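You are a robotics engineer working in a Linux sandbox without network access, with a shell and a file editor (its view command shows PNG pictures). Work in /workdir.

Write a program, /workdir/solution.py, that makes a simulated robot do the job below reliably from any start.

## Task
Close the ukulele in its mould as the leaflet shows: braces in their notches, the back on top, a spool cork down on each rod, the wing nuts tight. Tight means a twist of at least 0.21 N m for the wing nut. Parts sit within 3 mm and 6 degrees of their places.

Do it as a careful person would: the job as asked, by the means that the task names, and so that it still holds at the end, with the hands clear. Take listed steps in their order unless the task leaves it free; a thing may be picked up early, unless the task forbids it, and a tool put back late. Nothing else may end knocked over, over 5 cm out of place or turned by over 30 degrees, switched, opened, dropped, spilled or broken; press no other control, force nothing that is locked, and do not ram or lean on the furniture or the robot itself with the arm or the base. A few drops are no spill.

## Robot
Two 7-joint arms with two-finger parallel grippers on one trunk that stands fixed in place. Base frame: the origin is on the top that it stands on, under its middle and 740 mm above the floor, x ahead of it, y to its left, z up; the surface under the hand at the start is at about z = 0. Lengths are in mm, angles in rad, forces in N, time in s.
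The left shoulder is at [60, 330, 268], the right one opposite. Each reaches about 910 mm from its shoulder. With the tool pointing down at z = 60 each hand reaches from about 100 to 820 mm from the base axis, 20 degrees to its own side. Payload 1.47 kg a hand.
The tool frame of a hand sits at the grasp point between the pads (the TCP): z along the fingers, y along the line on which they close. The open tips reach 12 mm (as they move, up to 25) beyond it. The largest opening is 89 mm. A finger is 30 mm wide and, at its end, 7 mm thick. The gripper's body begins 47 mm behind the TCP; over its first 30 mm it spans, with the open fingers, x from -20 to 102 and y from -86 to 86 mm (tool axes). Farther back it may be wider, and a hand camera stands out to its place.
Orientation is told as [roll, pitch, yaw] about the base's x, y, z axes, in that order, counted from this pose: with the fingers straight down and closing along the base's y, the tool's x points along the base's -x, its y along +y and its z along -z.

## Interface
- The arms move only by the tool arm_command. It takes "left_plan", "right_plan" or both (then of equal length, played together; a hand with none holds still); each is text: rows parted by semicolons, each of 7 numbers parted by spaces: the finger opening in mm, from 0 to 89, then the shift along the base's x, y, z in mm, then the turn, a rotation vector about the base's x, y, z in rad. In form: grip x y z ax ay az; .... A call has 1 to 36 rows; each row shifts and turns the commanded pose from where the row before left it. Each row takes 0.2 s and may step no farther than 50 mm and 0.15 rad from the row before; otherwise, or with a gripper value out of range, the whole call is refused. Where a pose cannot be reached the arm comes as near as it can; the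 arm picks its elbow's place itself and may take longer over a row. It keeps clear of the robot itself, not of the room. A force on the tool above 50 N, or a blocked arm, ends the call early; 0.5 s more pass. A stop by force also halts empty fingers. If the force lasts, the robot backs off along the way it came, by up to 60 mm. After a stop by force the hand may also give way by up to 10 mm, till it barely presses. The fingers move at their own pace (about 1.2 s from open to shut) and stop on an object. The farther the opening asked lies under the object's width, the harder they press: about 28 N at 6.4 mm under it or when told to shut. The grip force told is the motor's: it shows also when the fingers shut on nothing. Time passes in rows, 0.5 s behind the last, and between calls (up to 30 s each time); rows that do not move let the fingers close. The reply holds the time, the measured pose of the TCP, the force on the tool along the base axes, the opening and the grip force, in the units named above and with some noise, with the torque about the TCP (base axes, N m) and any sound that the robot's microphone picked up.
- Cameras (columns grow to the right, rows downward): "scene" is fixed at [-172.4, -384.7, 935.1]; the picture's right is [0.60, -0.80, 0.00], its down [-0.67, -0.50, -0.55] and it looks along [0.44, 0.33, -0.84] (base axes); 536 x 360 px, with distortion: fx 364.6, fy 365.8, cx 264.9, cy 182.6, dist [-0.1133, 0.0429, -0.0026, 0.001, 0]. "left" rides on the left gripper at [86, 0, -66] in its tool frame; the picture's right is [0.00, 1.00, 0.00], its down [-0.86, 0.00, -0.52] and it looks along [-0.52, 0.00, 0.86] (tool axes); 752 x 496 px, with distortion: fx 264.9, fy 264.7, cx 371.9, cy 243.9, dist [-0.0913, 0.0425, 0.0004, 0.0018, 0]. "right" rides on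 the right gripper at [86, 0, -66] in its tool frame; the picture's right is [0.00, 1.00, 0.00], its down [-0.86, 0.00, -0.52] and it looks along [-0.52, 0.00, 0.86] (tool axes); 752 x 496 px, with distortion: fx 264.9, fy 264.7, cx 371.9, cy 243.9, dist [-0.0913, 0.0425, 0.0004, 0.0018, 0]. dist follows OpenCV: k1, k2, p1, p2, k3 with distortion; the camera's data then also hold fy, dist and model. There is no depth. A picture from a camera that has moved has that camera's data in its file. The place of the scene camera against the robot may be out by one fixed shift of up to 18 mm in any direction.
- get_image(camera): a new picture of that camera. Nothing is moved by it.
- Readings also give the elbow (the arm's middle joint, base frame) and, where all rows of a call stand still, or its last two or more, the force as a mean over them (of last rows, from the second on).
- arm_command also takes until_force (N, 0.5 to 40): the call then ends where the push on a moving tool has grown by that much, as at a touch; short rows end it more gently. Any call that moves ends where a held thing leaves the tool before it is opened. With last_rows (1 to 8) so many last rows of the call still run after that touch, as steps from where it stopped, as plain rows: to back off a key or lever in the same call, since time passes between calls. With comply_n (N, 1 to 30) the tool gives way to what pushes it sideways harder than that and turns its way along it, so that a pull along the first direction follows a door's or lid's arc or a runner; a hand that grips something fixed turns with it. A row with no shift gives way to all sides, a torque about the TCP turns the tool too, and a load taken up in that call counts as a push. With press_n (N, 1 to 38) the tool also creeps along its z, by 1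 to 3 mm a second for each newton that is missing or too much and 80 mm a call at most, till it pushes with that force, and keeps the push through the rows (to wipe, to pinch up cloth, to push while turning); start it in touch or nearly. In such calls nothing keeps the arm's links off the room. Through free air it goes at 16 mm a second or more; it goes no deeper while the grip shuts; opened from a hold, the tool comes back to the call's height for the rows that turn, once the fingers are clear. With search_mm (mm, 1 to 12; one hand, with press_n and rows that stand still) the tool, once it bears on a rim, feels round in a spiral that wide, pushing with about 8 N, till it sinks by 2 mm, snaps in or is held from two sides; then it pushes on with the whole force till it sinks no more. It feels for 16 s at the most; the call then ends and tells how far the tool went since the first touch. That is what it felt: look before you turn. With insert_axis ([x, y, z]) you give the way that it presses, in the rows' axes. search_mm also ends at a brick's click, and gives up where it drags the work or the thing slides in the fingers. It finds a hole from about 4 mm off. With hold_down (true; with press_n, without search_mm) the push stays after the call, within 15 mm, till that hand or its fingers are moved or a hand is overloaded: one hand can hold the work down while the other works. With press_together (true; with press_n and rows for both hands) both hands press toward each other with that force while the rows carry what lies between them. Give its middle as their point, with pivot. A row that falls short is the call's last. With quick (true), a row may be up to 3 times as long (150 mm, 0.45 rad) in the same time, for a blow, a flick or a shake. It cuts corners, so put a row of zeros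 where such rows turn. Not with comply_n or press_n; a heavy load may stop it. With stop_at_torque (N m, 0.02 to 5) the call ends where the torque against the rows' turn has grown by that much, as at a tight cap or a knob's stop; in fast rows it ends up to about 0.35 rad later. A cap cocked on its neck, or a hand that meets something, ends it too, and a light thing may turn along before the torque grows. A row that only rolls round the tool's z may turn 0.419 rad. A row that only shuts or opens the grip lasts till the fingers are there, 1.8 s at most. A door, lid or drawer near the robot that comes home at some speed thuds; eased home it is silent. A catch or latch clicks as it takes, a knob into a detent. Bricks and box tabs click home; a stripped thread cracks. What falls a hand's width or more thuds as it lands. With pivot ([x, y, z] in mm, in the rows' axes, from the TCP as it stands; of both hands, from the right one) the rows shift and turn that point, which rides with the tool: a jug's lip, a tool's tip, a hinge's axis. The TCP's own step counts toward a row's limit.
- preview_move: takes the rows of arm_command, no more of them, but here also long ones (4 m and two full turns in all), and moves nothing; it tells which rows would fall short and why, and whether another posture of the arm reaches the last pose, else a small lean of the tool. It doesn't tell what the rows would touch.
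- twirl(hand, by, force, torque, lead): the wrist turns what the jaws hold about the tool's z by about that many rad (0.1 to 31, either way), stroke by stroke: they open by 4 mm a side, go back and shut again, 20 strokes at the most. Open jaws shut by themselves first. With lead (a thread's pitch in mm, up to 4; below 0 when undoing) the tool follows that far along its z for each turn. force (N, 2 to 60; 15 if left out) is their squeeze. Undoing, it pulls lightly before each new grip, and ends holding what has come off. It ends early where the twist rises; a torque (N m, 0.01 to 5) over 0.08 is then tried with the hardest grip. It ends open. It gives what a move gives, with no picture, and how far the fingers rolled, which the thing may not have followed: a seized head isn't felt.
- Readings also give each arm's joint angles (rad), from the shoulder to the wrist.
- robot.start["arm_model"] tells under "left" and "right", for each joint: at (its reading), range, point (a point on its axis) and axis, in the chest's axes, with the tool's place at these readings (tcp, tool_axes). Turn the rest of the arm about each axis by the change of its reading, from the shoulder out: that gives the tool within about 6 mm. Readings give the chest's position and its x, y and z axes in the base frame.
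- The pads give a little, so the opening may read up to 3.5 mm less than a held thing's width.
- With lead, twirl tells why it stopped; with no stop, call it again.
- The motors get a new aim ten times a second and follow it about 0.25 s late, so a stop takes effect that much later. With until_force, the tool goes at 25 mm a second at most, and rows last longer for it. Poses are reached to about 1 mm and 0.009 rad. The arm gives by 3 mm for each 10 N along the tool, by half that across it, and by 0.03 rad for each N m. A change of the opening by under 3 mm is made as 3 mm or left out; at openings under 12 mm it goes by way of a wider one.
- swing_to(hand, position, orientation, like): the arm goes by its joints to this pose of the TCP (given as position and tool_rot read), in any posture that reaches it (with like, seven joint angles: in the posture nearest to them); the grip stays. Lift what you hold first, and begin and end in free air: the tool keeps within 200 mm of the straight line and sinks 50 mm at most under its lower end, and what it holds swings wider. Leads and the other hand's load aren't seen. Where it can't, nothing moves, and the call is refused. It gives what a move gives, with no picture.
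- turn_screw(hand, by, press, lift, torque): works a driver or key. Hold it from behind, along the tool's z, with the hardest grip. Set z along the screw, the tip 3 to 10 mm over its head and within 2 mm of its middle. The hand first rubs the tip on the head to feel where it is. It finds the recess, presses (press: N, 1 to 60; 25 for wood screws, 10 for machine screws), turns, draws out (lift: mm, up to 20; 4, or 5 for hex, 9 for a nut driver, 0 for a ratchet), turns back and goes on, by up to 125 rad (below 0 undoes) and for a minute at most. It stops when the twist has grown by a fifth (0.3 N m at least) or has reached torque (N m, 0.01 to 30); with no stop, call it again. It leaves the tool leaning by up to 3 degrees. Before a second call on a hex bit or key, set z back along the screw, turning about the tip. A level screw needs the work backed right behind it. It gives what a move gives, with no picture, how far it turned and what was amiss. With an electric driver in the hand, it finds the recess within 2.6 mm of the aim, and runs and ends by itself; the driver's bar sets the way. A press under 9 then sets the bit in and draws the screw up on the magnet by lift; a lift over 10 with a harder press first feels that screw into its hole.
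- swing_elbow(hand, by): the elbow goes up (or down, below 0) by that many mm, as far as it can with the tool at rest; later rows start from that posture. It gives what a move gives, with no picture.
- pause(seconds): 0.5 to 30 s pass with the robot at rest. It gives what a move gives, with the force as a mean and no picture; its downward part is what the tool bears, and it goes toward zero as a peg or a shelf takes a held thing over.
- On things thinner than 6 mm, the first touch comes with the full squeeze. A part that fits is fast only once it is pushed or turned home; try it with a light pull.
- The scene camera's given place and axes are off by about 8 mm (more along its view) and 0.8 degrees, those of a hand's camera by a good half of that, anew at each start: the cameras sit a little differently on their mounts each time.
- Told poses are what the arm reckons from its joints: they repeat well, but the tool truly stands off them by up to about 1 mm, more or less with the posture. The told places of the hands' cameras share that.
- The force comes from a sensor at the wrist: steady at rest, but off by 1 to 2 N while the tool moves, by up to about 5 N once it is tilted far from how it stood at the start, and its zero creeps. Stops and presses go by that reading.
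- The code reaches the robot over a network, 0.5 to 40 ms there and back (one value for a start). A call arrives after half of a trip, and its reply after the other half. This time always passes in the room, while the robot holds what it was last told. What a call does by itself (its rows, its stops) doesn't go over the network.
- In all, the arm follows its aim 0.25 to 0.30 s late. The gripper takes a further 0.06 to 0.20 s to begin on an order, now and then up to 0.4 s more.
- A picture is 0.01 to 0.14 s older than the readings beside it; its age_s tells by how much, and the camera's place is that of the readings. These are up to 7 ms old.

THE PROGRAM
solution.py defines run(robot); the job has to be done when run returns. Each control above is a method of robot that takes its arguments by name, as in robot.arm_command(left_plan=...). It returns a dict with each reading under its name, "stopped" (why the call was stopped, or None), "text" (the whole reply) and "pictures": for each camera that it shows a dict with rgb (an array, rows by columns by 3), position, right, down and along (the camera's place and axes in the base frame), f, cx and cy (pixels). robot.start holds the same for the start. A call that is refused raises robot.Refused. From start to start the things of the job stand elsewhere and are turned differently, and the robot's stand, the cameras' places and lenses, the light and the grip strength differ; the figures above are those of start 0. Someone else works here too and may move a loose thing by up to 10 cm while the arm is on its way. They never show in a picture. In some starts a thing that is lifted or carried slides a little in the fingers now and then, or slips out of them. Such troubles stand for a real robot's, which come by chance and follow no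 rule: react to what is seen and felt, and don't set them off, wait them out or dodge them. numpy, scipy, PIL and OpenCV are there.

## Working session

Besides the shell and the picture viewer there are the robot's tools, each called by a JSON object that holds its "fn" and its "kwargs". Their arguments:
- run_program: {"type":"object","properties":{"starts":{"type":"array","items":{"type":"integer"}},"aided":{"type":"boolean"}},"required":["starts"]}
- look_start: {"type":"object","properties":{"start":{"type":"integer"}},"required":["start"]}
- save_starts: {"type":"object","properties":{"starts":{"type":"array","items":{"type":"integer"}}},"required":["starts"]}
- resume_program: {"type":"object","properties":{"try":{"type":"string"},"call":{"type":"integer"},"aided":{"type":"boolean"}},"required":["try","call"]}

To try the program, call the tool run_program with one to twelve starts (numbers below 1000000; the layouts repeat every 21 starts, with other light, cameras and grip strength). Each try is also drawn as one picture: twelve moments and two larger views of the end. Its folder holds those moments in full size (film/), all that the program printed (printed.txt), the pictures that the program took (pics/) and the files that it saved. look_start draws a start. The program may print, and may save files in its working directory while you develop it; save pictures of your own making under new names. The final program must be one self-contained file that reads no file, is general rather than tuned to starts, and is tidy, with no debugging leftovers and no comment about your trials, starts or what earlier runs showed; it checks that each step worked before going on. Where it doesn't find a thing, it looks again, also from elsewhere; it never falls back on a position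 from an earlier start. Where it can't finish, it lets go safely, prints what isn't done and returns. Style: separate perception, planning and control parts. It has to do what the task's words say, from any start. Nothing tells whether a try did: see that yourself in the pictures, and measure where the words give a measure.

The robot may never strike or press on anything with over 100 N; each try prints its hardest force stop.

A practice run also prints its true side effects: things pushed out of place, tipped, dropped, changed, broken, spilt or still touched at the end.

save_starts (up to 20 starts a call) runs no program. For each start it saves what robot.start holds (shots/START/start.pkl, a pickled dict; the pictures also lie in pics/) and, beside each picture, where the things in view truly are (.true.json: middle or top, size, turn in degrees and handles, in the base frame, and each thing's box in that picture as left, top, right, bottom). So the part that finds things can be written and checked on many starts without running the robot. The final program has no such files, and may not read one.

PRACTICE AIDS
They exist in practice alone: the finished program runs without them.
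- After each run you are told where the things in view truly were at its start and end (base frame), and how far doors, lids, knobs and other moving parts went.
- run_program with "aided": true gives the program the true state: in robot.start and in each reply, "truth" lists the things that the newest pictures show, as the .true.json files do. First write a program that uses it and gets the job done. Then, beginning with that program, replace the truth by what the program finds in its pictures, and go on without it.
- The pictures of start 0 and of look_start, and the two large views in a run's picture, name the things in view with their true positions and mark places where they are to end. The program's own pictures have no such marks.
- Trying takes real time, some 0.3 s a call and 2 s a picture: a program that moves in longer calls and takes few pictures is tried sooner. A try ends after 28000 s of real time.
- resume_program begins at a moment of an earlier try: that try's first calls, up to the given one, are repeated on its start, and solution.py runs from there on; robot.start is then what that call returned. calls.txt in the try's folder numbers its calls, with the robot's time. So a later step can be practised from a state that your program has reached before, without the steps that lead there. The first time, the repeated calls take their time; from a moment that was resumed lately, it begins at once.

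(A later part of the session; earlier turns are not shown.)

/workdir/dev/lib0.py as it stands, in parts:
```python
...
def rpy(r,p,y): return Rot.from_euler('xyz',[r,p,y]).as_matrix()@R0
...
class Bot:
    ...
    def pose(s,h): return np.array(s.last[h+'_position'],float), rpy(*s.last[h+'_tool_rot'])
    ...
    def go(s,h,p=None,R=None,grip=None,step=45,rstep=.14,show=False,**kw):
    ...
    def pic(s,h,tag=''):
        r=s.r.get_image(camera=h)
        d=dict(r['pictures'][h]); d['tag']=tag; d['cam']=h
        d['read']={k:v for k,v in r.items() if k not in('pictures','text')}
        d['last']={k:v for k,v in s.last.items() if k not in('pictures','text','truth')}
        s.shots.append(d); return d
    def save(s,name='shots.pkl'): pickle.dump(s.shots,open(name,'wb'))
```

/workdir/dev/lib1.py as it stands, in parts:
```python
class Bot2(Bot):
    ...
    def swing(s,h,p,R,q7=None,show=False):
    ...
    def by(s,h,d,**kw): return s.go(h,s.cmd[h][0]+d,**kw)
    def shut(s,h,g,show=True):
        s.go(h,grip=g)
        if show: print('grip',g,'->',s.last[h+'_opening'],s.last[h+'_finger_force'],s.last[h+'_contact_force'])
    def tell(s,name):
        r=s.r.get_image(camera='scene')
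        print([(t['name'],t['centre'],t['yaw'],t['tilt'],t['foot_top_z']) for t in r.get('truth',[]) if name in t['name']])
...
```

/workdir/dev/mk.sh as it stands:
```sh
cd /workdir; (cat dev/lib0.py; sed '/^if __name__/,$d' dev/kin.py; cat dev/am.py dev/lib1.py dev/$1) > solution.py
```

```bash
cd /workdir; cat runs/007*/printed.txt | cut -c1-830 | head -14; ls runs/007*/pics/*.png | xargs -n1 basename | tr '\n' ' '; grep twirl -B1 runs/007*/calls.txt
```

```text
swing right [466, -168, 170] [466.1, -167.7, 170.1] [ 0.18 -0.04  0.19  2.26  0.01  0.92 -2.59] [ 0.38 -0.04  0.01  2.26 -0.    0.92 -2.58] t 1.2 None
go right [ 466 -168   30] -> [ 466.4 -167.8   30.3] err 0.5 0.003 F [0.5, 0.6, -0.1] open 46.8 0.1 None
grip 22 -> 32.9 27.4 [0.5, 0.6, -0.2]
go right [217.9  35.3 134. ] -> [218.2  34.8 134.2] err 0.6 0.006 F [0.3, 0.6, -0.9] open 32.9 27.9 None
go right [217.9  35.3 115. ] -> [217.9  34.7 126.8] err 11.8 0.007 F [0.0, 0.4, -0.2] open 32.9 27.7 stopped in row 6 (right hand): the force on the tool changed by as much as was asked; the commanded pose now lies on the row's line, as far along as the tool got
['time: 278.8', 'right_position: [217.8, 34.8, 124.4]', 'right_tool_rot: [0.009, 0.005, 0.864]', 'right_contact_force: [-0.2, 0.4, -0.5]', 'right_mean force: [-0.21, 0.45, -0.57]', 'right_ft_torque: [-0.04, -0.02, -0.02]', 'right_opening: 48.8', 'right_finger_force: 0.1', 'right_joint angles: [-0.216, -0.367, 1.354, 2.433, 0.496, 0.857, 3.061]', 'right_elbow: [-21.0, -259.9, 546.1]', 'stops so far: 2, the hardest at 50 N', 'fingers rolled: 19.548', 'strokes: 7']
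[{'name': 'wing nut', 'centre': [218.0, 35.0, 102.0], 'size': [33.0, 14.0, 17.0], 'yaw': 140.0, 'tilt': 0, 'foot_top_z': [93.0, 110.0]}]
['time: 343.8', 'right_position: [217.9, 34.8, 121.1]', 'right_tool_rot: [0.024, 0.012, 0.855]', 'right_contact_force: [-0.2, 0.1, -0.3]', 'right_mean force: [-0.23, 0.12, -0.13]', 'right_ft_torque: [0.0, -0.05, -0.01]', 'right_opening: 48.8', 'right_finger_force: 0.0', 'right_joint angles: [-0.237, -0.347, 1.37, 2.435, 0.499, 0.85, 3.06]', 'right_elbow: [-15.1, -259.0, 547.1]', 'stops so far: 2, the hardest at 50 N', 'fingers rolled: 15.708', 'strokes: 6']
[{'name': 'wing nut', 'centre': [218.0, 35.0, 99.0], 'size': [33.0, 14.0, 17.0], 'yaw': -40.0, 'tilt': 0, 'foot_top_z': [91.0, 108.0]}]
['time: 385.1', 'right_position: [218.8, 35.4, 117.7]', 'right_tool_rot: [-0.012, -0.021, -2.799]', 'right_contact_force: [-0.3, -2.3, 1.1]', 'right_mean force: [-0.01, -0.86, 0.12]', 'right_ft_torque: [0.08, -0.09, 0.01]', 'right_opening: 12.8', 'right_finger_force: 27.7', 'right_joint angles: [0.225, -0.103, 0.925, 2.456, 0.152, 0.759, 0.695]', 'right_elbow: [52.1, -289.0, 562.9]', 'stops so far: 2, the hardest at 50 N', 'fingers rolled: 4.049', 'strokes: 3', 'stopped: the grip shut on nothing']
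[{'name': 'wing nut', 'centre': [218.0, 35.0, 99.0], 'size': [33.0, 14.0, 17.0], 'yaw': -178.0, 'tilt': 0, 'foot_top_z': [91.0, 108.0]}]
grip 46 -> 46.0 0.0 [-0.4, 0.1, -0.1]
[('wing nut', [218.0, 35.0, 99.0], -178.0, 0, [91.0, 108.0]), ('wing nut', [199.0, -119.0, 7.0], -173.0, 90, [0.0, 14.0]), ('wing nut', [54.0, -220.0, 7.0], 164.0, 90, [0.0, 14.0]), ('wing nut', [472.0, -227.0, 9.0], -109.0, 0, [0.0, 17.0])]
swing right [np.float64(197.53756787913824), np.float64(-107.08944618030412), 170] [197.3, -107.3, 170.5] [ 1.02 -0.7  -0.    2.81 -0.    1.03 -0.67] [ 1.   -0.7   0.01  2.81  0.01  1.03 -0.68] t 2.2 None
190_right.png 192_right.png 200_right.png 204_right.png 206_right.png 209_right.png 212_right.png 215_right.png 218_right.png 219_scene.png 225_right.png 231_right.png 234_right.png 235_scene.png 237_right.png 239_scene.png 176 212.1 s get_image
177 278.8 s twirl
178 278.9 s get_image
179 343.8 s twirl
180 343.8 s get_image
181 385.1 s twirl
```

```bash
cd /workdir
cat > dev/e6.py <<'E'
def run(robot):
    b=Bot2(robot); h='right'
    def txt(rows): return '; '.join(' '.join('%.5f'%v for v in r) for r in rows)
    def show(tag):
        r=b.last; print(tag,'t',r['time'],r[h+'_position'],r[h+'_tool_rot'][2],'F',r[h+'_contact_force'],'T',r[h+'_ft_torque'],'o',r[h+'_opening'],r[h+'_finger_force'],'q7',r[h+'_joint angles'][6],(r['stopped'] or '')[:90],r.get('sound'))
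    R=rpy(0,0,D(-90)); c=[448,-150]
    b.shut(h,22,False); b.swing(h,[*c,170],rpy(0,0,D(-180)),show=True); b.swing(h,[*c,170],R,show=True); b.go(h,[*c,70]); b.go(h,[*c,33.7],step=15,show=True); b.shut(h,0); b.pic(h,'held')
    b.go(h,[*c,165],step=25)
    rod=np.array([308.4,-41.1])
    b.go(h,[*rod,165],rpy(0,0,D(-10)));b.go(h,[*rod,137],show=True); b.pic(h,'over')
    b.go(h,[*rod,118],step=2,until_force=4,show=True); b.pic(h,'on')
    b.by(h,[0,0,-1]); show('pressed')
    for k in range(16):
        b.last=robot.arm_command(right_plan=txt([[0,0,0,-.5/8,0,0,-math.pi/8]]*8),stop_at_torque=.06); show('turn%d'%k)
        if b.last['stopped']: break
        b.last=robot.arm_command(right_plan=txt([[42,0,0,0,0,0,0]]*1+[[42,0,0,0,0,0,math.pi/8]]*8+[[42,0,0,0,0,0,0],[0,0,0,0,0,0,0]])); show('back')
        if k in(0,1,5): b.tell('nut')
    print(b.last['text'])
    b.tell('nut')
    for k in range(25):
        b.last=robot.arm_command(right_plan=txt([[0,0,0,0,0,0,-.06]])); show('tight%d'%k)
        if 'crack' in b.last['text']: print(b.last['text'][-300:]); break
    b.cmd[h]=b.pose(h); b.shut(h,42); b.by(h,[0,0,50]); b.pic(h,'done'); b.tell('nut')
    b.save()
E
sh dev/mk.sh e6.py; tail -1 runs/007*/calls.txt
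```

```text
204 412.1 s get_image
```

{"fn": "resume_program", "kwargs": {"try": "runs/007_start0", "call": 205, "aided": true}}

```text
refused: call: 1 to 204 in that try
```

```bash
cd /workdir; cat runs/008*/printed.txt | grep -v -e ^left -e ^chest | cut -c1-210 | head -90; ls runs/008*/pics/*.png | xargs -n1 basename | tr '\n' ' '
```

```text
cat: 'runs/008*/printed.txt': No such file or directory
ls: cannot access 'runs/008*/pics/*.png': No such file or directory
basename: missing operand
Try 'basename --help' for more information.
```

{"fn": "resume_program", "kwargs": {"try": "runs/007_start0", "call": 203, "aided": true}}

```text
start 0: the program ran to its end; ended at 540 s after 70 calls; force stops 0; side effects: amp rectifier tipped; amp rectifier was pushed out of place; picture: runs/008_start0/film.png
truly, at the start (base frame, mm): middle brace middle [67.0, -102.0, 7.0], turned 156.0 degrees; short brace middle [80.0, 180.0, 7.0], turned -18.0 degrees; long brace middle [105.0, 88.0, 9.0], turned 94.0 degrees; ukulele back middle [325.0, 328.0, 13.0], turned 176.0 degrees; clamp spool middle [330.0, -85.0, 9.0], turned -157.0 degrees; clamp spool middle [-17.0, -84.0, 9.0], turned -76.0 degrees; clamp spool middle [551.0, -240.0, 9.0], turned 87.0 degrees; clamp spool middle [248.0, -218.0, 9.0], turned -149.0 degrees; clamp spool middle [393.0, -136.0, 9.0], turned -100.0 degrees; wing nut middle [256.0, -139.0, 7.0], turned 50.0 degrees; wing nut middle [199.0, -119.0, 7.0], turned -173.0 degrees; wing nut middle [54.0, -220.0, 7.0], turned 164.0 degrees; wing nut middle [590.0, -121.0, 7.0], turned -38.0 degrees; wing nut middle [373.0, -206.0, 7.0], turned 66.0 degrees; rectifier valve middle [368.0, -289.0, 57.0], turned -90.0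 degrees; ukulele leaflet middle [566.0, 127.0, 133.0], turned -89.0 degrees
truly, at the end (base frame, mm): middle brace middle [309.0, 166.0, 63.0], turned 90.0 degrees; short brace middle [295.0, 114.0, 29.0], turned -26.0 degrees; long brace middle [308.0, 30.0, 63.0], turned -90.0 degrees; ukulele back middle [313.0, 290.0, 46.0], turned -161.0 degrees; clamp spool middle [308.0, -40.0, 82.0], turned -65.0 degrees; clamp spool middle [-17.0, -84.0, 9.0], turned -76.0 degrees; clamp spool middle [551.0, -240.0, 9.0], turned 87.0 degrees; clamp spool middle [218.0, 36.0, 82.0], turned -59.0 degrees; clamp spool middle [398.0, 35.0, 82.0], turned -97.0 degrees; wing nut middle [218.0, 35.0, 99.0], turned -178.0 degrees; wing nut middle [308.0, -40.0, 99.0], turned 107.0 degrees; wing nut middle [54.0, -220.0, 7.0], turned 164.0 degrees; wing nut middle [590.0, -121.0, 7.0], turned -38.0 degrees; wing nut middle [472.0, -227.0, 9.0], turned -109.0 degrees; brace rest middle [148.0, 98.0, 4.0], turned -90.0 degrees; ukulele leaflet middle [566.0, 127.0, 133.0], turned -89.0 degrees
27.8 q7 1.281  None
tight6 t 524.0 [308.1, -40.4, 120.4] 2.577 F [-1.0, -0.7, 0.5] T [0.05, -0.11, 0.06] o 12.8 27.7 q7 1.347  None
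tight7 t 524.8 [308.2, -40.4, 120.4] 2.522 F [0.3, 0.1, -0.4] T [-0.01, -0.04, 0.09] o 12.8 28.0 q7 1.403  None
tight8 t 525.6 [308.2, -40.4, 120.4] 2.464 F [-0.6, -0.1, 0.4] T [-0.04, 0.02, 0.08] o 12.8 27.6 q7 1.457  None
tight9 t 526.3 [308.2, -40.4, 120.3] 2.407 F [0.0, -0.5, 0.0] T [0.04, -0.1, 0.12] o 12.8 28.3 q7 1.515  None
tight10 t 527.1 [308.2, -40.4, 120.3] 2.349 F [-0.8, -0.9, 0.7] T [0.08, -0.15, 0.15] o 12.8 27.7 q7 1.573  None
tight11 t 527.9 [308.2, -40.4, 120.3] 2.288 F [-0.4, -0.5, 0.2] T [0.05, -0.02, 0.18] o 12.8 28.3 q7 1.632  None
tight12 t 528.7 [308.2, -40.4, 120.3] 2.225 F [-0.1, 0.2, -0.2] T [-0.13, -0.12, 0.27] o 12.8 28.0 q7 1.693  None
tight13 t 529.4 [308.2, -40.4, 120.3] 2.171 F [-1.3, -0.4, 0.3] T [0.03, -0.16, 0.37] o 13.2 27.6 q7 1.745  None
tight14 t 530.2 [308.2, -40.4, 120.3] 2.108 F [-1.0, -1.3, 1.1] T [0.11, 0.01, 0.32] o 13.2 28.5 q7 1.808  None
tight15 t 531.0 [308.1, -40.4, 120.3] 2.053 F [0.1, -0.8, -0.1] T [0.16, 0.06, 0.36] o 13.2 28.2 q7 1.864  None
tight16 t 531.8 [308.2, -40.4, 120.3] 1.996 F [-0.2, -0.2, 0.0] T [0.08, 0.01, 0.49] o 13.2 27.8 q7 1.92  None
tight17 t 532.5 [308.2, -40.4, 120.3] 1.934 F [-0.9, -0.1, 0.2] T [-0.03, -0.09, 0.57] o 13.2 28.3 q7 1.979  None
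tight18 t 533.3 [308.2, -40.4, 120.3] 1.876 F [-0.1, -1.1, 0.0] T [-0.15, -0.21, 0.52] o 13.7 27.6 q7 2.039  None
tight19 t 534.1 [308.2, -40.4, 120.3] 1.819 F [-0.5, -0.5, 0.1] T [0.16, 0.01, 0.61] o 13.7 28.1 q7 2.096  None
tight20 t 534.8 [308.2, -40.4, 120.3] 1.759 F [-1.2, -0.1, 0.8] T [-0.08, -0.16, 0.71] o 13.7 28.0 q7 2.155  None
tight21 t 535.6 [308.2, -40.3, 120.3] 1.696 F [0.0, -1.6, 0.0] T [-0.15, -0.2, 0.61] o 13.7 27.8 q7 2.217  None
tight22 t 536.4 [308.2, -40.3, 120.3] 1.641 F [0.1, -1.6, -0.2] T [-0.09, -0.21, 0.67] o 13.7 27.5 q7 2.274  None
tight23 t 537.2 [308.1, -40.3, 120.3] 1.585 F [-0.8, -0.8, 0.0] T [0.25, -0.04, 0.84] o 13.9 27.8 q7 2.328  None
tight24 t 537.9 [308.2, -40.3, 120.3] 1.522 F [0.0, -1.4, 0.6] T [-0.23, -0.16, 0.79] o 13.9 27.5 q7 2.393  None
grip 42 -> 41.5 0.1 [-0.5, 0.1, -0.2]
[('wing nut', [218.0, 35.0, 99.0], -178.0, 0, [91.0, 108.0]), ('wing nut', [308.0, -40.0, 99.0], 107.0, 0, [91.0, 108.0]), ('wing nut', [54.0, -220.0, 7.0], 164.0, 90, [0.0, 14.0]), ('wing nut', [590.0, -121.0, 7.0], -38.0, 90, [0.0, 14.0]), ('wing nut', [472.0, -227.0, 9.0], -109.0, 0, [0.0, 17.0])]
```

```bash
cd /workdir; R=$(ls -d runs/* | tail -1); echo $R; cat $R/printed.txt | grep -v -e ^left -e ^chest | cut -c1-200 | head -90; ls $R/pics/*.png | xargs -n1 basename | tr '\n' ' '
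```

```text
runs/008_start0
swing right [448, -150, 170] [448.3, -149.7, 170.4] [ 0.3  -0.07  0.13  2.29  0.01  0.92  0.43] [ 0.41 -0.07  0.02  2.29  0.    0.92  0.43] t 3.1 None
swing right [448, -150, 170] [448.7, -150.1, 170.0] [ 0.47 -0.07 -0.04  2.29 -0.    0.92 -1.13] [ 0.45 -0.07 -0.02  2.29 -0.    0.92 -1.13] t 2.5 None
go right [ 448.  -150.    33.7] -> [ 447.5 -150.1   33.8] err 0.5 0.003 F [-0.5, 0.1, 0.0] open 21.6 0.0 None
grip 0 -> 2.9 25.2 [-0.6, 0.1, -0.1]
go right [308.4 -41.1 137. ] -> [308.  -40.5 137.6] err 0.9 0.005 F [-0.9, -0.3, -0.1] open 2.9 25.8 None
go right [308.4 -41.1 118. ] -> [308.1 -40.1 130.6] err 12.6 0.005 F [-0.4, 0.5, -0.1] open 2.9 24.7 stopped in row 5 (right hand): the force on the tool changed by as much as was asked; the commanded
pressed t 430.4 [308.1, -40.1, 130.6] -0.178 F [1.9, 1.3, 1.4] T [0.01, -0.03, -0.01] o 2.9 25.0 q7 -2.124  None
turn0 t 433.8 [308.1, -40.2, 130.1] 2.967 F [1.9, 1.7, 1.8] T [0.04, -0.06, 0.01] o 3.1 25.1 q7 0.965  None
back t 438.2 [308.0, -40.4, 129.4] -0.173 F [-0.2, 1.9, 0.9] T [0.08, -0.12, 0.01] o 2.9 25.4 q7 -2.138  None
[('wing nut', [218.0, 35.0, 99.0], -178.0, 0, [91.0, 108.0]), ('wing nut', [308.0, -40.0, 105.0], -10.0, 0, [96.0, 113.0]), ('wing nut', [472.0, -227.0, 9.0], -109.0, 0, [0.0, 17.0])]
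turn1 t 440.5 [308.1, -40.5, 128.6] 2.963 F [1.8, 1.9, 2.0] T [0.08, -0.01, 0.02] o 3.1 25.4 q7 0.962  None
back t 444.9 [308.6, -40.6, 128.6] -0.174 F [0.2, 2.6, 1.0] T [0.07, -0.1, -0.04] o 3.1 25.5 q7 -2.138  None
[('wing nut', [218.0, 35.0, 99.0], -178.0, 0, [91.0, 108.0]), ('wing nut', [308.0, -40.0, 104.0], 170.0, 0, [96.0, 113.0]), ('wing nut', [472.0, -227.0, 9.0], -109.0, 0, [0.0, 17.0])]
turn2 t 448.0 [307.6, -40.4, 128.1] 2.962 F [-1.7, 2.4, 2.9] T [0.05, -0.13, 0.02] o 3.1 25.0 q7 0.963  None
back t 453.1 [308.5, -40.6, 128.3] -0.173 F [-0.1, 1.9, 2.0] T [0.01, -0.16, -0.01] o 2.9 25.4 q7 -2.14  None
turn3 t 456.8 [307.9, -40.2, 127.7] 2.969 F [-1.8, 1.9, 3.4] T [0.06, -0.1, 0.03] o 3.1 25.3 q7 0.955  None
back t 461.7 [308.5, -40.4, 127.9] -0.171 F [0.0, 1.1, 2.5] T [0.06, -0.11, -0.01] o 2.9 25.0 q7 -2.142  None
turn4 t 465.9 [307.8, -40.4, 127.0] 2.961 F [-2.5, 0.7, 5.7] T [0.05, -0.08, 0.02] o 3.1 25.2 q7 0.962  None
back t 470.7 [308.6, -40.4, 127.0] -0.171 F [-0.8, 0.2, 3.1] T [0.0, -0.11, -0.05] o 2.9 25.3 q7 -2.142  None
turn5 t 473.3 [307.6, -40.3, 126.5] 2.971 F [-3.6, -0.2, 5.1] T [0.01, -0.11, 0.02] o 3.1 25.6 q7 0.949  None
back t 478.2 [308.2, -40.5, 126.7] -0.171 F [-0.9, -0.4, 3.3] T [0.06, -0.14, -0.01] o 2.9 25.3 q7 -2.142  None
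[('wing nut', [218.0, 35.0, 99.0], -178.0, 0, [91.0, 108.0]), ('wing nut', [308.0, -40.0, 102.0], 170.0, 0, [94.0, 111.0]), ('wing nut', [472.0, -227.0, 9.0], -109.0, 0, [0.0, 17.0])]
turn6 t 481.2 [308.0, -40.4, 126.2] 2.974 F [-3.5, -0.3, 5.6] T [0.01, -0.07, 0.02] o 3.1 25.3 q7 0.953  None
back t 486.0 [308.1, -40.6, 124.1] -0.173 F [-0.3, 2.8, 0.1] T [0.04, -0.13, -0.01] o 13.7 28.1 q7 -2.142  None
turn7 t 489.0 [307.3, -40.2, 126.3] 2.972 F [-4.3, -0.1, 7.9] T [-0.01, -0.04, 0.02] o 3.1 24.9 q7 0.953  None
back t 493.8 [308.3, -40.3, 123.3] -0.171 F [-0.1, 2.6, 0.1] T [0.04, -0.1, 0.0] o 13.7 28.0 q7 -2.145  None
turn8 t 496.8 [308.2, -40.3, 122.8] 2.962 F [1.6, 1.9, 0.0] T [0.0, -0.14, -0.01] o 13.7 27.8 q7 0.969  None
back t 501.0 [307.8, -40.3, 122.4] -0.169 F [-0.1, 1.3, -0.1] T [0.07, -0.08, 0.01] o 13.7 27.0 q7 -2.143  None
turn9 t 503.6 [308.1, -40.4, 121.9] 2.969 F [1.4, 2.1, 0.0] T [0.08, -0.12, 0.0] o 13.7 27.4 q7 0.96  None
back t 507.9 [308.2, -40.6, 121.7] -0.169 F [0.1, 2.6, -0.3] T [0.05, -0.09, -0.01] o 13.7 28.5 q7 -2.142  None
turn10 t 511.3 [308.0, -40.5, 121.2] 2.967 F [-1.9, 2.4, -0.2] T [0.01, -0.09, 0.01] o 13.7 27.0 q7 0.96  None
back t 515.7 [308.1, -40.6, 121.2] -0.171 F [-0.7, 2.1, -0.2] T [0.03, -0.16, 0.01] o 13.7 28.0 q7 -2.149  None
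turn11 t 518.6 [308.2, -40.4, 120.4] 2.991 F [-0.1, 1.2, 0.0] T [-0.01, -0.11, -0.09] o 13.7 27.7 q7 0.941 stopped in row 8 (right hand): the torque grew by the amount asked; the commanded pose is  No
time: 518.6
right_position: [308.2, -40.4, 120.4]
right_tool_rot: [0.0, 0.002, 2.991]
right_contact_force: [-0.1, 1.2, 0.0]
right_ft_torque: [-0.01, -0.11, -0.09]
right_opening: 13.7
right_finger_force: 27.7
right_joint angles: [0.375, -0.141, 0.489, 2.517, 0.094, 0.752, 0.941]
right_elbow: [54.9, -305.0, 565.0]
right joints allow a turn about the tool's z of: [2.793, -4.014]
stops so far: 2, the hardest at 50 N
stopped in row 8 (right hand): the torque grew by the amount asked; the commanded pose is now the measured one
[('wing nut', [218.0, 35.0, 99.0], -178.0, 0, [91.0, 108.0]), ('wing nut', [308.0, -40.0, 99.0], 175.0, 0, [91.0, 108.0]), ('wing nut', [472.0, -227.0, 9.0], -109.0, 0, [0.0, 17.0])]
tight0 t 519.4 [308.0, -40.4, 120.4] 2.941 F [-1.1, 0.2, 0.5] T [0.0, -0.15, 0.01] o 13.7 27.9 q7 0.991  None
tight1 t 520.1 [308.1, -40.4, 120.4] 2.88 F [-0.4, 0.2, -0.1] T [0.03, -0.08, 0.0] o 13.2 28.4 q7 1.051  None
tight2 t 520.9 [308.1, -40.4, 120.4] 2.822 F [-0.4, -0.1, -0.2] T [0.04, -0.05, -0.03] o 13.2 27.9 q7 1.107  None
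tight3 t 521.7 [308.2, -40.4, 120.4] 2.757 F [-0.1, 0.3, 0.1] T [0.04, -0.05, 0.01] o 12.8 27.9 q7 1.171  None
tight4 t 522.5 [308.2, -40.4, 120.4] 2.704 F [-0.5, -0.5, 0.6] T [0.0, -0.08, 0.05] o 12.8 27.9 q7 1.223  None
tight5 t 523.2 [308.1, -40.4, 120.4] 2.644 F [-0.3, -0.2, -0.1] T [-0.03, -0.12, 0.04] o 12.8 27.8 q7 1.281  None
tight6 t 524.0 [308.1, -40.4, 120.4] 2.577 F [-1.0, -0.7, 0.5] T [0.05, -0.11, 0.06] o 12.8 27.7 q7 1.347  None
tight7 t 524.8 [308.2, -40.4, 120.4] 2.522 F [0.3, 0.1, -0.4] T [-0.01, -0.04, 0.09] o 12.8 28.0 q7 1.403  None
tight8 t 525.6 [308.2, -40.4, 120.4] 2.464 F [-0.6, -0.1, 0.4] T [-0.04, 0.02, 0.08] o 12.8 27.6 q7 1.457  None
tight9 t 526.3 [308.2, -40.4, 120.3] 2.407 F [0.0, -0.5, 0.0] T [0.04, -0.1, 0.12] o 12.8 28.3 q7 1.515  None
tight10 t 527.1 [308.2, -40.4, 120.3] 2.349 F [-0.8, -0.9, 0.7] T [0.08, -0.15, 0.15] o 12.8 27.7 q7 1.573  None
tight11 t 527.9 [308.2, -40.4, 120.3] 2.288 F [-0.4, -0.5, 0.2] T [0.05, -0.02, 0.18] o 12.8 28.3 q7 1.632  None
tight12 t 528.7 [308.2, -40.4, 120.3] 2.225 F [-0.1, 0.2, -0.2] T [-0.13, -0.12, 0.27] o 12.8 28.0 q7 1.693  None
tight13 t 529.4 [308.2, -40.4, 120.3] 2.171 F [-1.3, -0.4, 0.3] T [0.03, -0.16, 0.37] o 13.2 27.6 q7 1.745  None
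tight14 t 530.2 [308.2, -40.4, 120.3] 2.108 F [-1.0, -1.3, 1.1] T [0.11, 0.01, 0.32] o 13.2 28.5 q7 1.808  None
tight15 t 531.0 [308.1, -40.4, 120.3] 2.053 F [0.1, -0.8, -0.1] T [0.16, 0.06, 0.36] o 13.2 28.2 q7 1.864  None
tight16 t 531.8 [308.2, -40.4, 120.3] 1.996 F [-0.2, -0.2, 0.0] T [0.08, 0.01, 0.49] o 13.2 27.8 q7 1.92  None
tight17 t 532.5 [308.2, -40.4, 120.3] 1.934 F [-0.9, -0.1, 0.2] T [-0.03, -0.09, 0.57] o 13.2 28.3 q7 1.979  None
tight18 t 533.3 [308.2, -40.4, 120.3] 1.876 F [-0.1, -1.1, 0.0] T [-0.15, -0.21, 0.52] o 13.7 27.6 q7 2.039  None
tight19 t 534.1 [308.2, -40.4, 120.3] 1.819 F [-0.5, -0.5, 0.1] T [0.16, 0.01, 0.61] o 13.7 28.1 q7 2.096  None
tight20 t 534.8 [308.2, -40.4, 120.3] 1.759 F [-1.2, -0.1, 0.8] T [-0.08, -0.16, 0.71] o 13.7 28.0 q7 2.155  None
tight21 t 535.6 [308.2, -40.3, 120.3] 1.696 F [0.0, -1.6, 0.0] T [-0.15, -0.2, 0.61] o 13.7 27.8 q7 2.217  None
tight22 t 536.4 [308.2, -40.3, 120.3] 1.641 F [0.1, -1.6, -0.2] T [-0.09, -0.21, 0.67] o 13.7 27.5 q7 2.274  None
tight23 t 537.2 [308.1, -40.3, 120.3] 1.585 F [-0.8, -0.8, 0.0] T [0.25, -0.04, 0.84] o 13.9 27.8 q7 2.328  None
tight24 t 537.9 [308.2, -40.3, 120.3] 1.522 F [0.0, -1.4, 0.6] T [-0.23, -0.16, 0.79] o 13.9 27.5 q7 2.393  None
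grip 42 -> 41.5 0.1 [-0.5, 0.1, -0.2]
[('wing nut', [218.0, 35.0, 99.0], -178.0, 0, [91.0, 108.0]), ('wing nut', [308.0, -40.0, 99.0], 107.0, 0, [91.0, 108.0]), ('wing nut', [54.0, -220.0, 7.0], 164.0, 90, [0.0, 14.0]), ('wing nut', [590.
246_right.png 250_right.png 253_right.png 257_scene.png 260_scene.png 270_scene.png 283_scene.png 311_right.png 312_scene.png 
```

```bash
cd /workdir; ls; ls dev runs
```

```text
dev
dump.py
pics
runs
shots
solution.py
start0
v
dev:
am.py
cal0.pkl
e1.py
e2.py
e3.py
e4.py
e5.py
e6.py
kin.py
lib0.py
lib1.py
mk.sh
mont.py
o2.py
o3.py
o4.py
ortho.py
sfm.py
sph.py
sph2.py

runs:
003_start0
004_start0
005_start0
006_start0
007_start0
008_start0
```

```bash
cd /workdir; cat dev/lib0.py dev/kin.py dev/lib1.py dev/mk.sh; cat dev/am.py | head -c 1500
```

```text
import numpy as np, pickle, json, math
from scipy.spatial.transform import Rotation as Rot
R0=np.diag([-1.,1,-1])
def rpy(r,p,y): return Rot.from_euler('xyz',[r,p,y]).as_matrix()@R0
def Rz(a): return Rot.from_rotvec([0,0,a]).as_matrix()
def Ry(a): return Rot.from_rotvec([0,a,0]).as_matrix()
def Rx(a): return Rot.from_rotvec([a,0,0]).as_matrix()
class Bot:
    def __init__(s,robot):
        s.r=robot; s.last=robot.start; s.shots=[]
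        s.grip={h:robot.start[h+'_opening'] for h in('left','right')}
        s.cmd={h:s.pose(h) for h in('left','right')}
    def pose(s,h): return np.array(s.last[h+'_position'],float), rpy(*s.last[h+'_tool_rot'])
    def rows(s,h,p,R,grip,step,rstep):
        p0,Ra=s.cmd[h]
        d=np.array(p,float)-p0; w=Rot.from_matrix(R@Ra.T).as_rotvec()
        n=max(1,int(math.ceil(max(np.linalg.norm(d)/step,np.linalg.norm(w)/rstep))))
        return [[grip,*(d/n),*(w/n)]]*n
    def go(s,h,p=None,R=None,grip=None,step=45,rstep=.14,show=False,**kw):
        if p is None:p=s.cmd[h][0]
        if R is None:R=s.cmd[h][1]
        if grip is None: grip=s.grip[h]
        s.grip[h]=grip
        rows=s.rows(h,p,R,grip,step,rstep)
        for i in range(0,len(rows),36):
            txt='; '.join(' '.join('%.5f'%v for v in r) for r in rows[i:i+36])
            s.last=s.r.arm_command(**{h+'_plan':txt},**kw)
            if s.last['stopped']: break
        s.cmd[h]=(np.array(p,float),R)
        pm,Rm=s.pose(h)
        e=np.linalg.norm(pm-p); ea=Rot.from_matrix(Rm@R.T).magnitude()
        if s.last['stopped'] or e>3 or show:
            print('go',h,np.round(p,1),'->',pm,'err %.1f %.3f'%(e,ea),'F',s.last[h+'_contact_force'],'open',s.last[h+'_opening'],s.last[h+'_finger_force'],s.last['stopped'])
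        if s.last['stopped'] or e>3: s.cmd[h]=(pm,Rm)
        return s.last
    def pic(s,h,tag=''):
        r=s.r.get_image(camera=h)
        d=dict(r['pictures'][h]); d['tag']=tag; d['cam']=h
        d['read']={k:v for k,v in r.items() if k not in('pictures','text')}
        d['last']={k:v for k,v in s.last.items() if k not in('pictures','text','truth')}
        s.shots.append(d); return d
    def save(s,name='shots.pkl'): pickle.dump(s.shots,open(name,'wb'))
import numpy as np
def spin(axis, angle):
    """Rotation matrices about one unit axis, for an array of angles."""
    x, y, z = axis
    k = np.array([[0, -z, y], [z, 0, -x], [-y, x, 0.0]])
    a = np.asarray(angle, float)[..., None, None]
    return np.eye(3) + np.sin(a) * k + (1 - np.cos(a)) * (k @ k)
def apply(R, v): return (R @ np.asarray(v, float)[..., None])[..., 0]
def unit(v): return v / np.maximum(np.linalg.norm(v, axis=-1, keepdims=True), 1e-9)
def dot(a, b): return (a * b).sum(-1)
def tr(R): return np.swapaxes(R, -1, -2)
def wrap(a): return (a + np.pi) % (2 * np.pi) - np.pi
def angle_about(axis, a, b):
    return np.arctan2(dot(np.cross(a, b), axis), dot(a, b) - dot(a, axis) * dot(b, axis))
def triad(a, b):
    a = unit(a); c = unit(np.cross(a, b))
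    return np.stack([a, np.cross(c, a), c], -1)
class Kin:
    def __init__(self, model, chest):
        self.limits = np.array(model['range'])
        self.axes = unit(np.array(model['axis'], float)); self.points = np.array(model['point']) + chest
        Rs, ts = self.links(-np.array(model['at']))
        self.tcp = Rs[6] @ (np.array(model['tcp']) + chest) + ts[6]
        self.tool = Rs[6] @ np.array(model['tool_axes']).T
        self.axes, self.points = apply(Rs, self.axes), apply(Rs, self.points) + ts
    def links(self, q):
        q = np.asarray(q, float)
        R, t = np.broadcast_to(np.eye(3), q.shape[:-1] + (3, 3)), np.zeros(q.shape[:-1] + (3,))
        Rs, ts = [], []
        for j in range(7):
            turn = spin(self.axes[j], q[..., j])
            t = t + apply(R, self.points[j] - apply(turn, self.points[j])); R = R @ turn
            Rs.append(R); ts.append(t)
        return np.stack(Rs, -3), np.stack(ts, -2)
    def forward(self, q):
        Rs, ts = self.links(q)
        return apply(Rs[..., 6, :, :], self.tcp) + ts[..., 6, :], Rs[..., 6, :, :] @ self.tool
    def postures(self, p, R, step=0.06, margin=0.12):
        ax, pt = self.axes, self.points
        q7 = np.arange(self.limits[6, 0] + margin, self.limits[6, 1] - margin, step)
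        R7 = R @ self.tool.T
        R6 = R7 @ spin(ax[6], -q7)
        reach = p + R7 @ (pt[6] - self.tcp) + R6 @ (pt[4] - pt[6]) - pt[0]
        upper, fore = pt[0] - pt[3], pt[4] - pt[3]
        c = (upper @ upper + fore @ fore - dot(reach, reach)) / (2 * np.linalg.norm(upper) * np.linalg.norm(fore))
        folded = angle_about(ax[3], fore, upper)
        out = []
        with np.errstate(invalid='ignore'):
            q4 = (folded - np.arccos(c) + 1.0) % (2 * np.pi) - 1.0
            R4 = spin(ax[3], q4)
            reach0, f0, n, a = R4 @ fore - upper, R4 @ ax[4], R6 @ ax[5], unit(reach)
            along, an = dot(unit(reach0), f0), dot(a, n)
            e1 = unit(n - an[:, None] * a)
            u = -along * an / np.sqrt(1 - an ** 2)
            for side in (1, -1):
                f = along[:, None] * a + u[:, None] * e1 + side * np.sqrt(1 - along ** 2 - u ** 2)[:, None] * np.cross(a, e1)
                R3 = triad(reach, f) @ tr(triad(reach0, f0))
                q5 = angle_about(ax[4], ax[5], apply(tr(R3 @ R4), n))
                q6 = angle_about(ax[5], ax[6], apply(tr(R3 @ R4 @ spin(ax[4], q5)), R7 @ ax[6]))
                for lean in (1, -1):
                    q2 = lean * np.arccos(np.clip(dot(R3 @ ax[2], ax[2]), -1, 1))
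                    q1 = angle_about(ax[0], spin(ax[1], q2) @ ax[2], R3 @ ax[2])
                    q3 = angle_about(ax[2], ax[1], apply(tr(spin(ax[0], q1) @ spin(ax[1], q2)), R3 @ ax[1]))
                    out.append(np.stack([q1, q2, q3, q4, q5, q6, q7], -1))
            q = np.concatenate(out)
            return q[((q > self.limits[:, 0] + margin) & (q < self.limits[:, 1] - margin)).all(1)]
if __name__=='__main__':
    import pickle,sys,time; sys.path.insert(0,'dev')
    from lib0 import rpy
    np.set_printoptions(precision=3,suppress=True,linewidth=150)
    st=pickle.load(open('shots/0/start.pkl','rb'))
    K={h:Kin(st['arm_model'][h],np.array([0,0,268.])) for h in('left','right')}
    for h in K: print(K[h].axes.round(2).tolist(),K[h].points.round(1).tolist(),K[h].tcp,K[h].tool.round(2).tolist())
    S=pickle.load(open('runs/004_start0/shots.pkl','rb'))
    for s in S[::6]:
        h=s['cam']; q=np.array(s['last'][h+'_joint angles']); p,R=K[h].forward(q)
        t=time.time(); Q=K[h].postures(p,R); t=time.time()-t
        P,RR=K[h].forward(Q)
        print(h,p-s['last'][h+'_position'],abs(R-rpy(*s['last'][h+'_tool_rot'])).max().round(4),len(Q),abs(P-p).max().round(2),abs(RR-R).max().round(4),abs(Q-q).max(1).min().round(2),round(t,4))
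class Bot2(Bot):
    def __init__(s,robot):
        super().__init__(robot)
        am=robot.start.get('arm_model') or pickle.loads(AM)
        s.K={h:Kin(am[h],np.array([0,0,268.])) for h in('left','right')}
    def best(s,h,p,R,q7=None):
        Q=s.K[h].postures(np.array(p,float),R,step=.02)
        if not len(Q): print('no posture',h,p); return None
        Rs,ts=s.K[h].links(Q); el=apply(Rs[:,2],s.K[h].points[3])+ts[:,2]
        c=-el[:,2]/100+abs(Q[:,2])*.5+abs(Q[:,4])*.3+(0 if q7 is None else abs(Q[:,6]-q7))
        return Q[np.argsort(c)]
    def swing(s,h,p,R,q7=None,show=False):
        Q=s.best(h,p,R,q7); t=s.last['time']
        if Q is None: return False
        tried=[]
        for q in Q:
            if any(abs(q-x).max()<.4 for x in tried): continue
            tried.append(q)
            try:
                s.last=s.r.swing_to(hand=h,position=[float(v) for v in p],orientation=Rot.from_matrix(R@R0).as_euler('xyz').tolist(),like=q.tolist())
                s.cmd[h]=(np.array(p,float),R)
                if show or s.last['stopped']: print('swing',h,p,s.last[h+'_position'],q.round(2),np.round(s.last[h+'_joint angles'],2),'t %.1f'%(s.last['time']-t),s.last['stopped'])
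                return True
            except s.r.Refused as e:
                print('refused',h,p,q.round(2),e)
                if len(tried)>4: return False
    def by(s,h,d,**kw): return s.go(h,s.cmd[h][0]+d,**kw)
    def shut(s,h,g,show=True):
        s.go(h,grip=g)
        if show: print('grip',g,'->',s.last[h+'_opening'],s.last[h+'_finger_force'],s.last[h+'_contact_force'])
    def tell(s,name):
        r=s.r.get_image(camera='scene')
        print([(t['name'],t['centre'],t['yaw'],t['tilt'],t['foot_top_z']) for t in r.get('truth',[]) if name in t['name']])
def tip(w): return 12+math.sqrt(55**2-(35.465-(88.9-w)/2)**2)-42.04
MC=np.array([308.4,90.0]); D=math.radians
cd /workdir; (cat dev/lib0.py; sed '/^if __name__/,$d' dev/kin.py; cat dev/am.py dev/lib1.py dev/$1) > solution.py
AM=b'\x80\x04\x95\xad\x06\x00\x00\x00\x00\x00\x00}\x94(\x8c\x04left\x94}\x94(\x8c\x02at\x94]\x94(G?\xe4\xfd\r\x06x\xc0\x05G\xbf\xd22"\x91\xfb?\xa7G\xbf\x97\xf3\x8cT6\xb8\xfaG@\x01\x0f<\xb3\xe5u:G\xbf{(\x0f\x12\xc2zcG?\xf4\xb4.\xdb\xb5\x9d\xdcG\xc0\x04\x0c\x88\xa4~\xcf\xeae\x8c\x05range\x94]\x94(]\x94(G\xc0\x08oD\x91)\x88\x90G@\x08oD\x91)\x88\x90e]\x94(G\xc0\x002V\xff\xc1\x15\xdfG@\x00y\xd5\xe4\xa3\x83\'e]\x94(G\xc0\x08oD\x91)\x88\x90G@\x08oD\x91)\x88\x90e]\x94(G\xbf\xaa\xce\xee\x0f<\xb3\xe5G@\tE\xbc\x01\xa3n/e]\x94(G\xc0\x08oD\x91)\x88\x90G@\x08oD\x91)\x88\x90e]\x94(G\xbf\xfa\x87i\xec,\xe4eG@\x08\xda\x80If{_e]\x94(G\xc0\x08oD\x91)\x88\x90G@\x08oD\x91)\x88\x90ee\x8c\x05point\x94]\x94(]\x94(G@N\x00\x00\x00\x00\x00\x00G@t\xa0\x00\x00\x00\x00\x00G\x00\x00\x00\x00\x00\x00\x00\x00e]\x94(G@N\x00\x00\x00\x00\x00\x00G@t\xa0\x00\x00\x00\x00\x00G\x00\x00\x00\x00\x00\x00\x00\x00e]\x94(G\xc0\x14ffffffG@w\xc1\x99\x99\x99\x99\x9aG@q\x94\xcc\xcc\xcc\xcc\xcde]\x94(G@A\xc0\x00\x00\x00\x00\x00G@u\xe6fffffG@r\x80\x00\x00\x00\x00\x00e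]\x94(G@s\xe1\x99\x99\x99\x99\x9aG@a\xd6fffffG@qK33333e]\x94(G@s\xe1\x99\x99\x99\x99\x9aG@a\xd6fffffG@qK33333e]\x94(G@w\xb333333G@Xl\xcc\xcc\xcc\xcc\xcdG@fvfffffee\x8c\x04axis\x94]\x94(]\x94(G\x00\x00\x00\x00\x00\x00\x00\x00G\x00\x00\x00\x00\x00\x00\x00\x00G\xbf\xf0\x00\x00\x00\x00\x00\x00e]\x94(G?\xe3\x84M\x01:\x92\xa3G?\xe9\\(\xf5\xc2\x8f\\G\x00\x00\x00\x00\x00\x00\x00\x00e]\x94(G?\xcctS\x8e\xf3MjG\xbf\xc5\xe6\x9a\xd4,<\x9fG\xbf\xee\xb6\xae}Vl\xf4e]\x94(G?\xe2\xf0\
```

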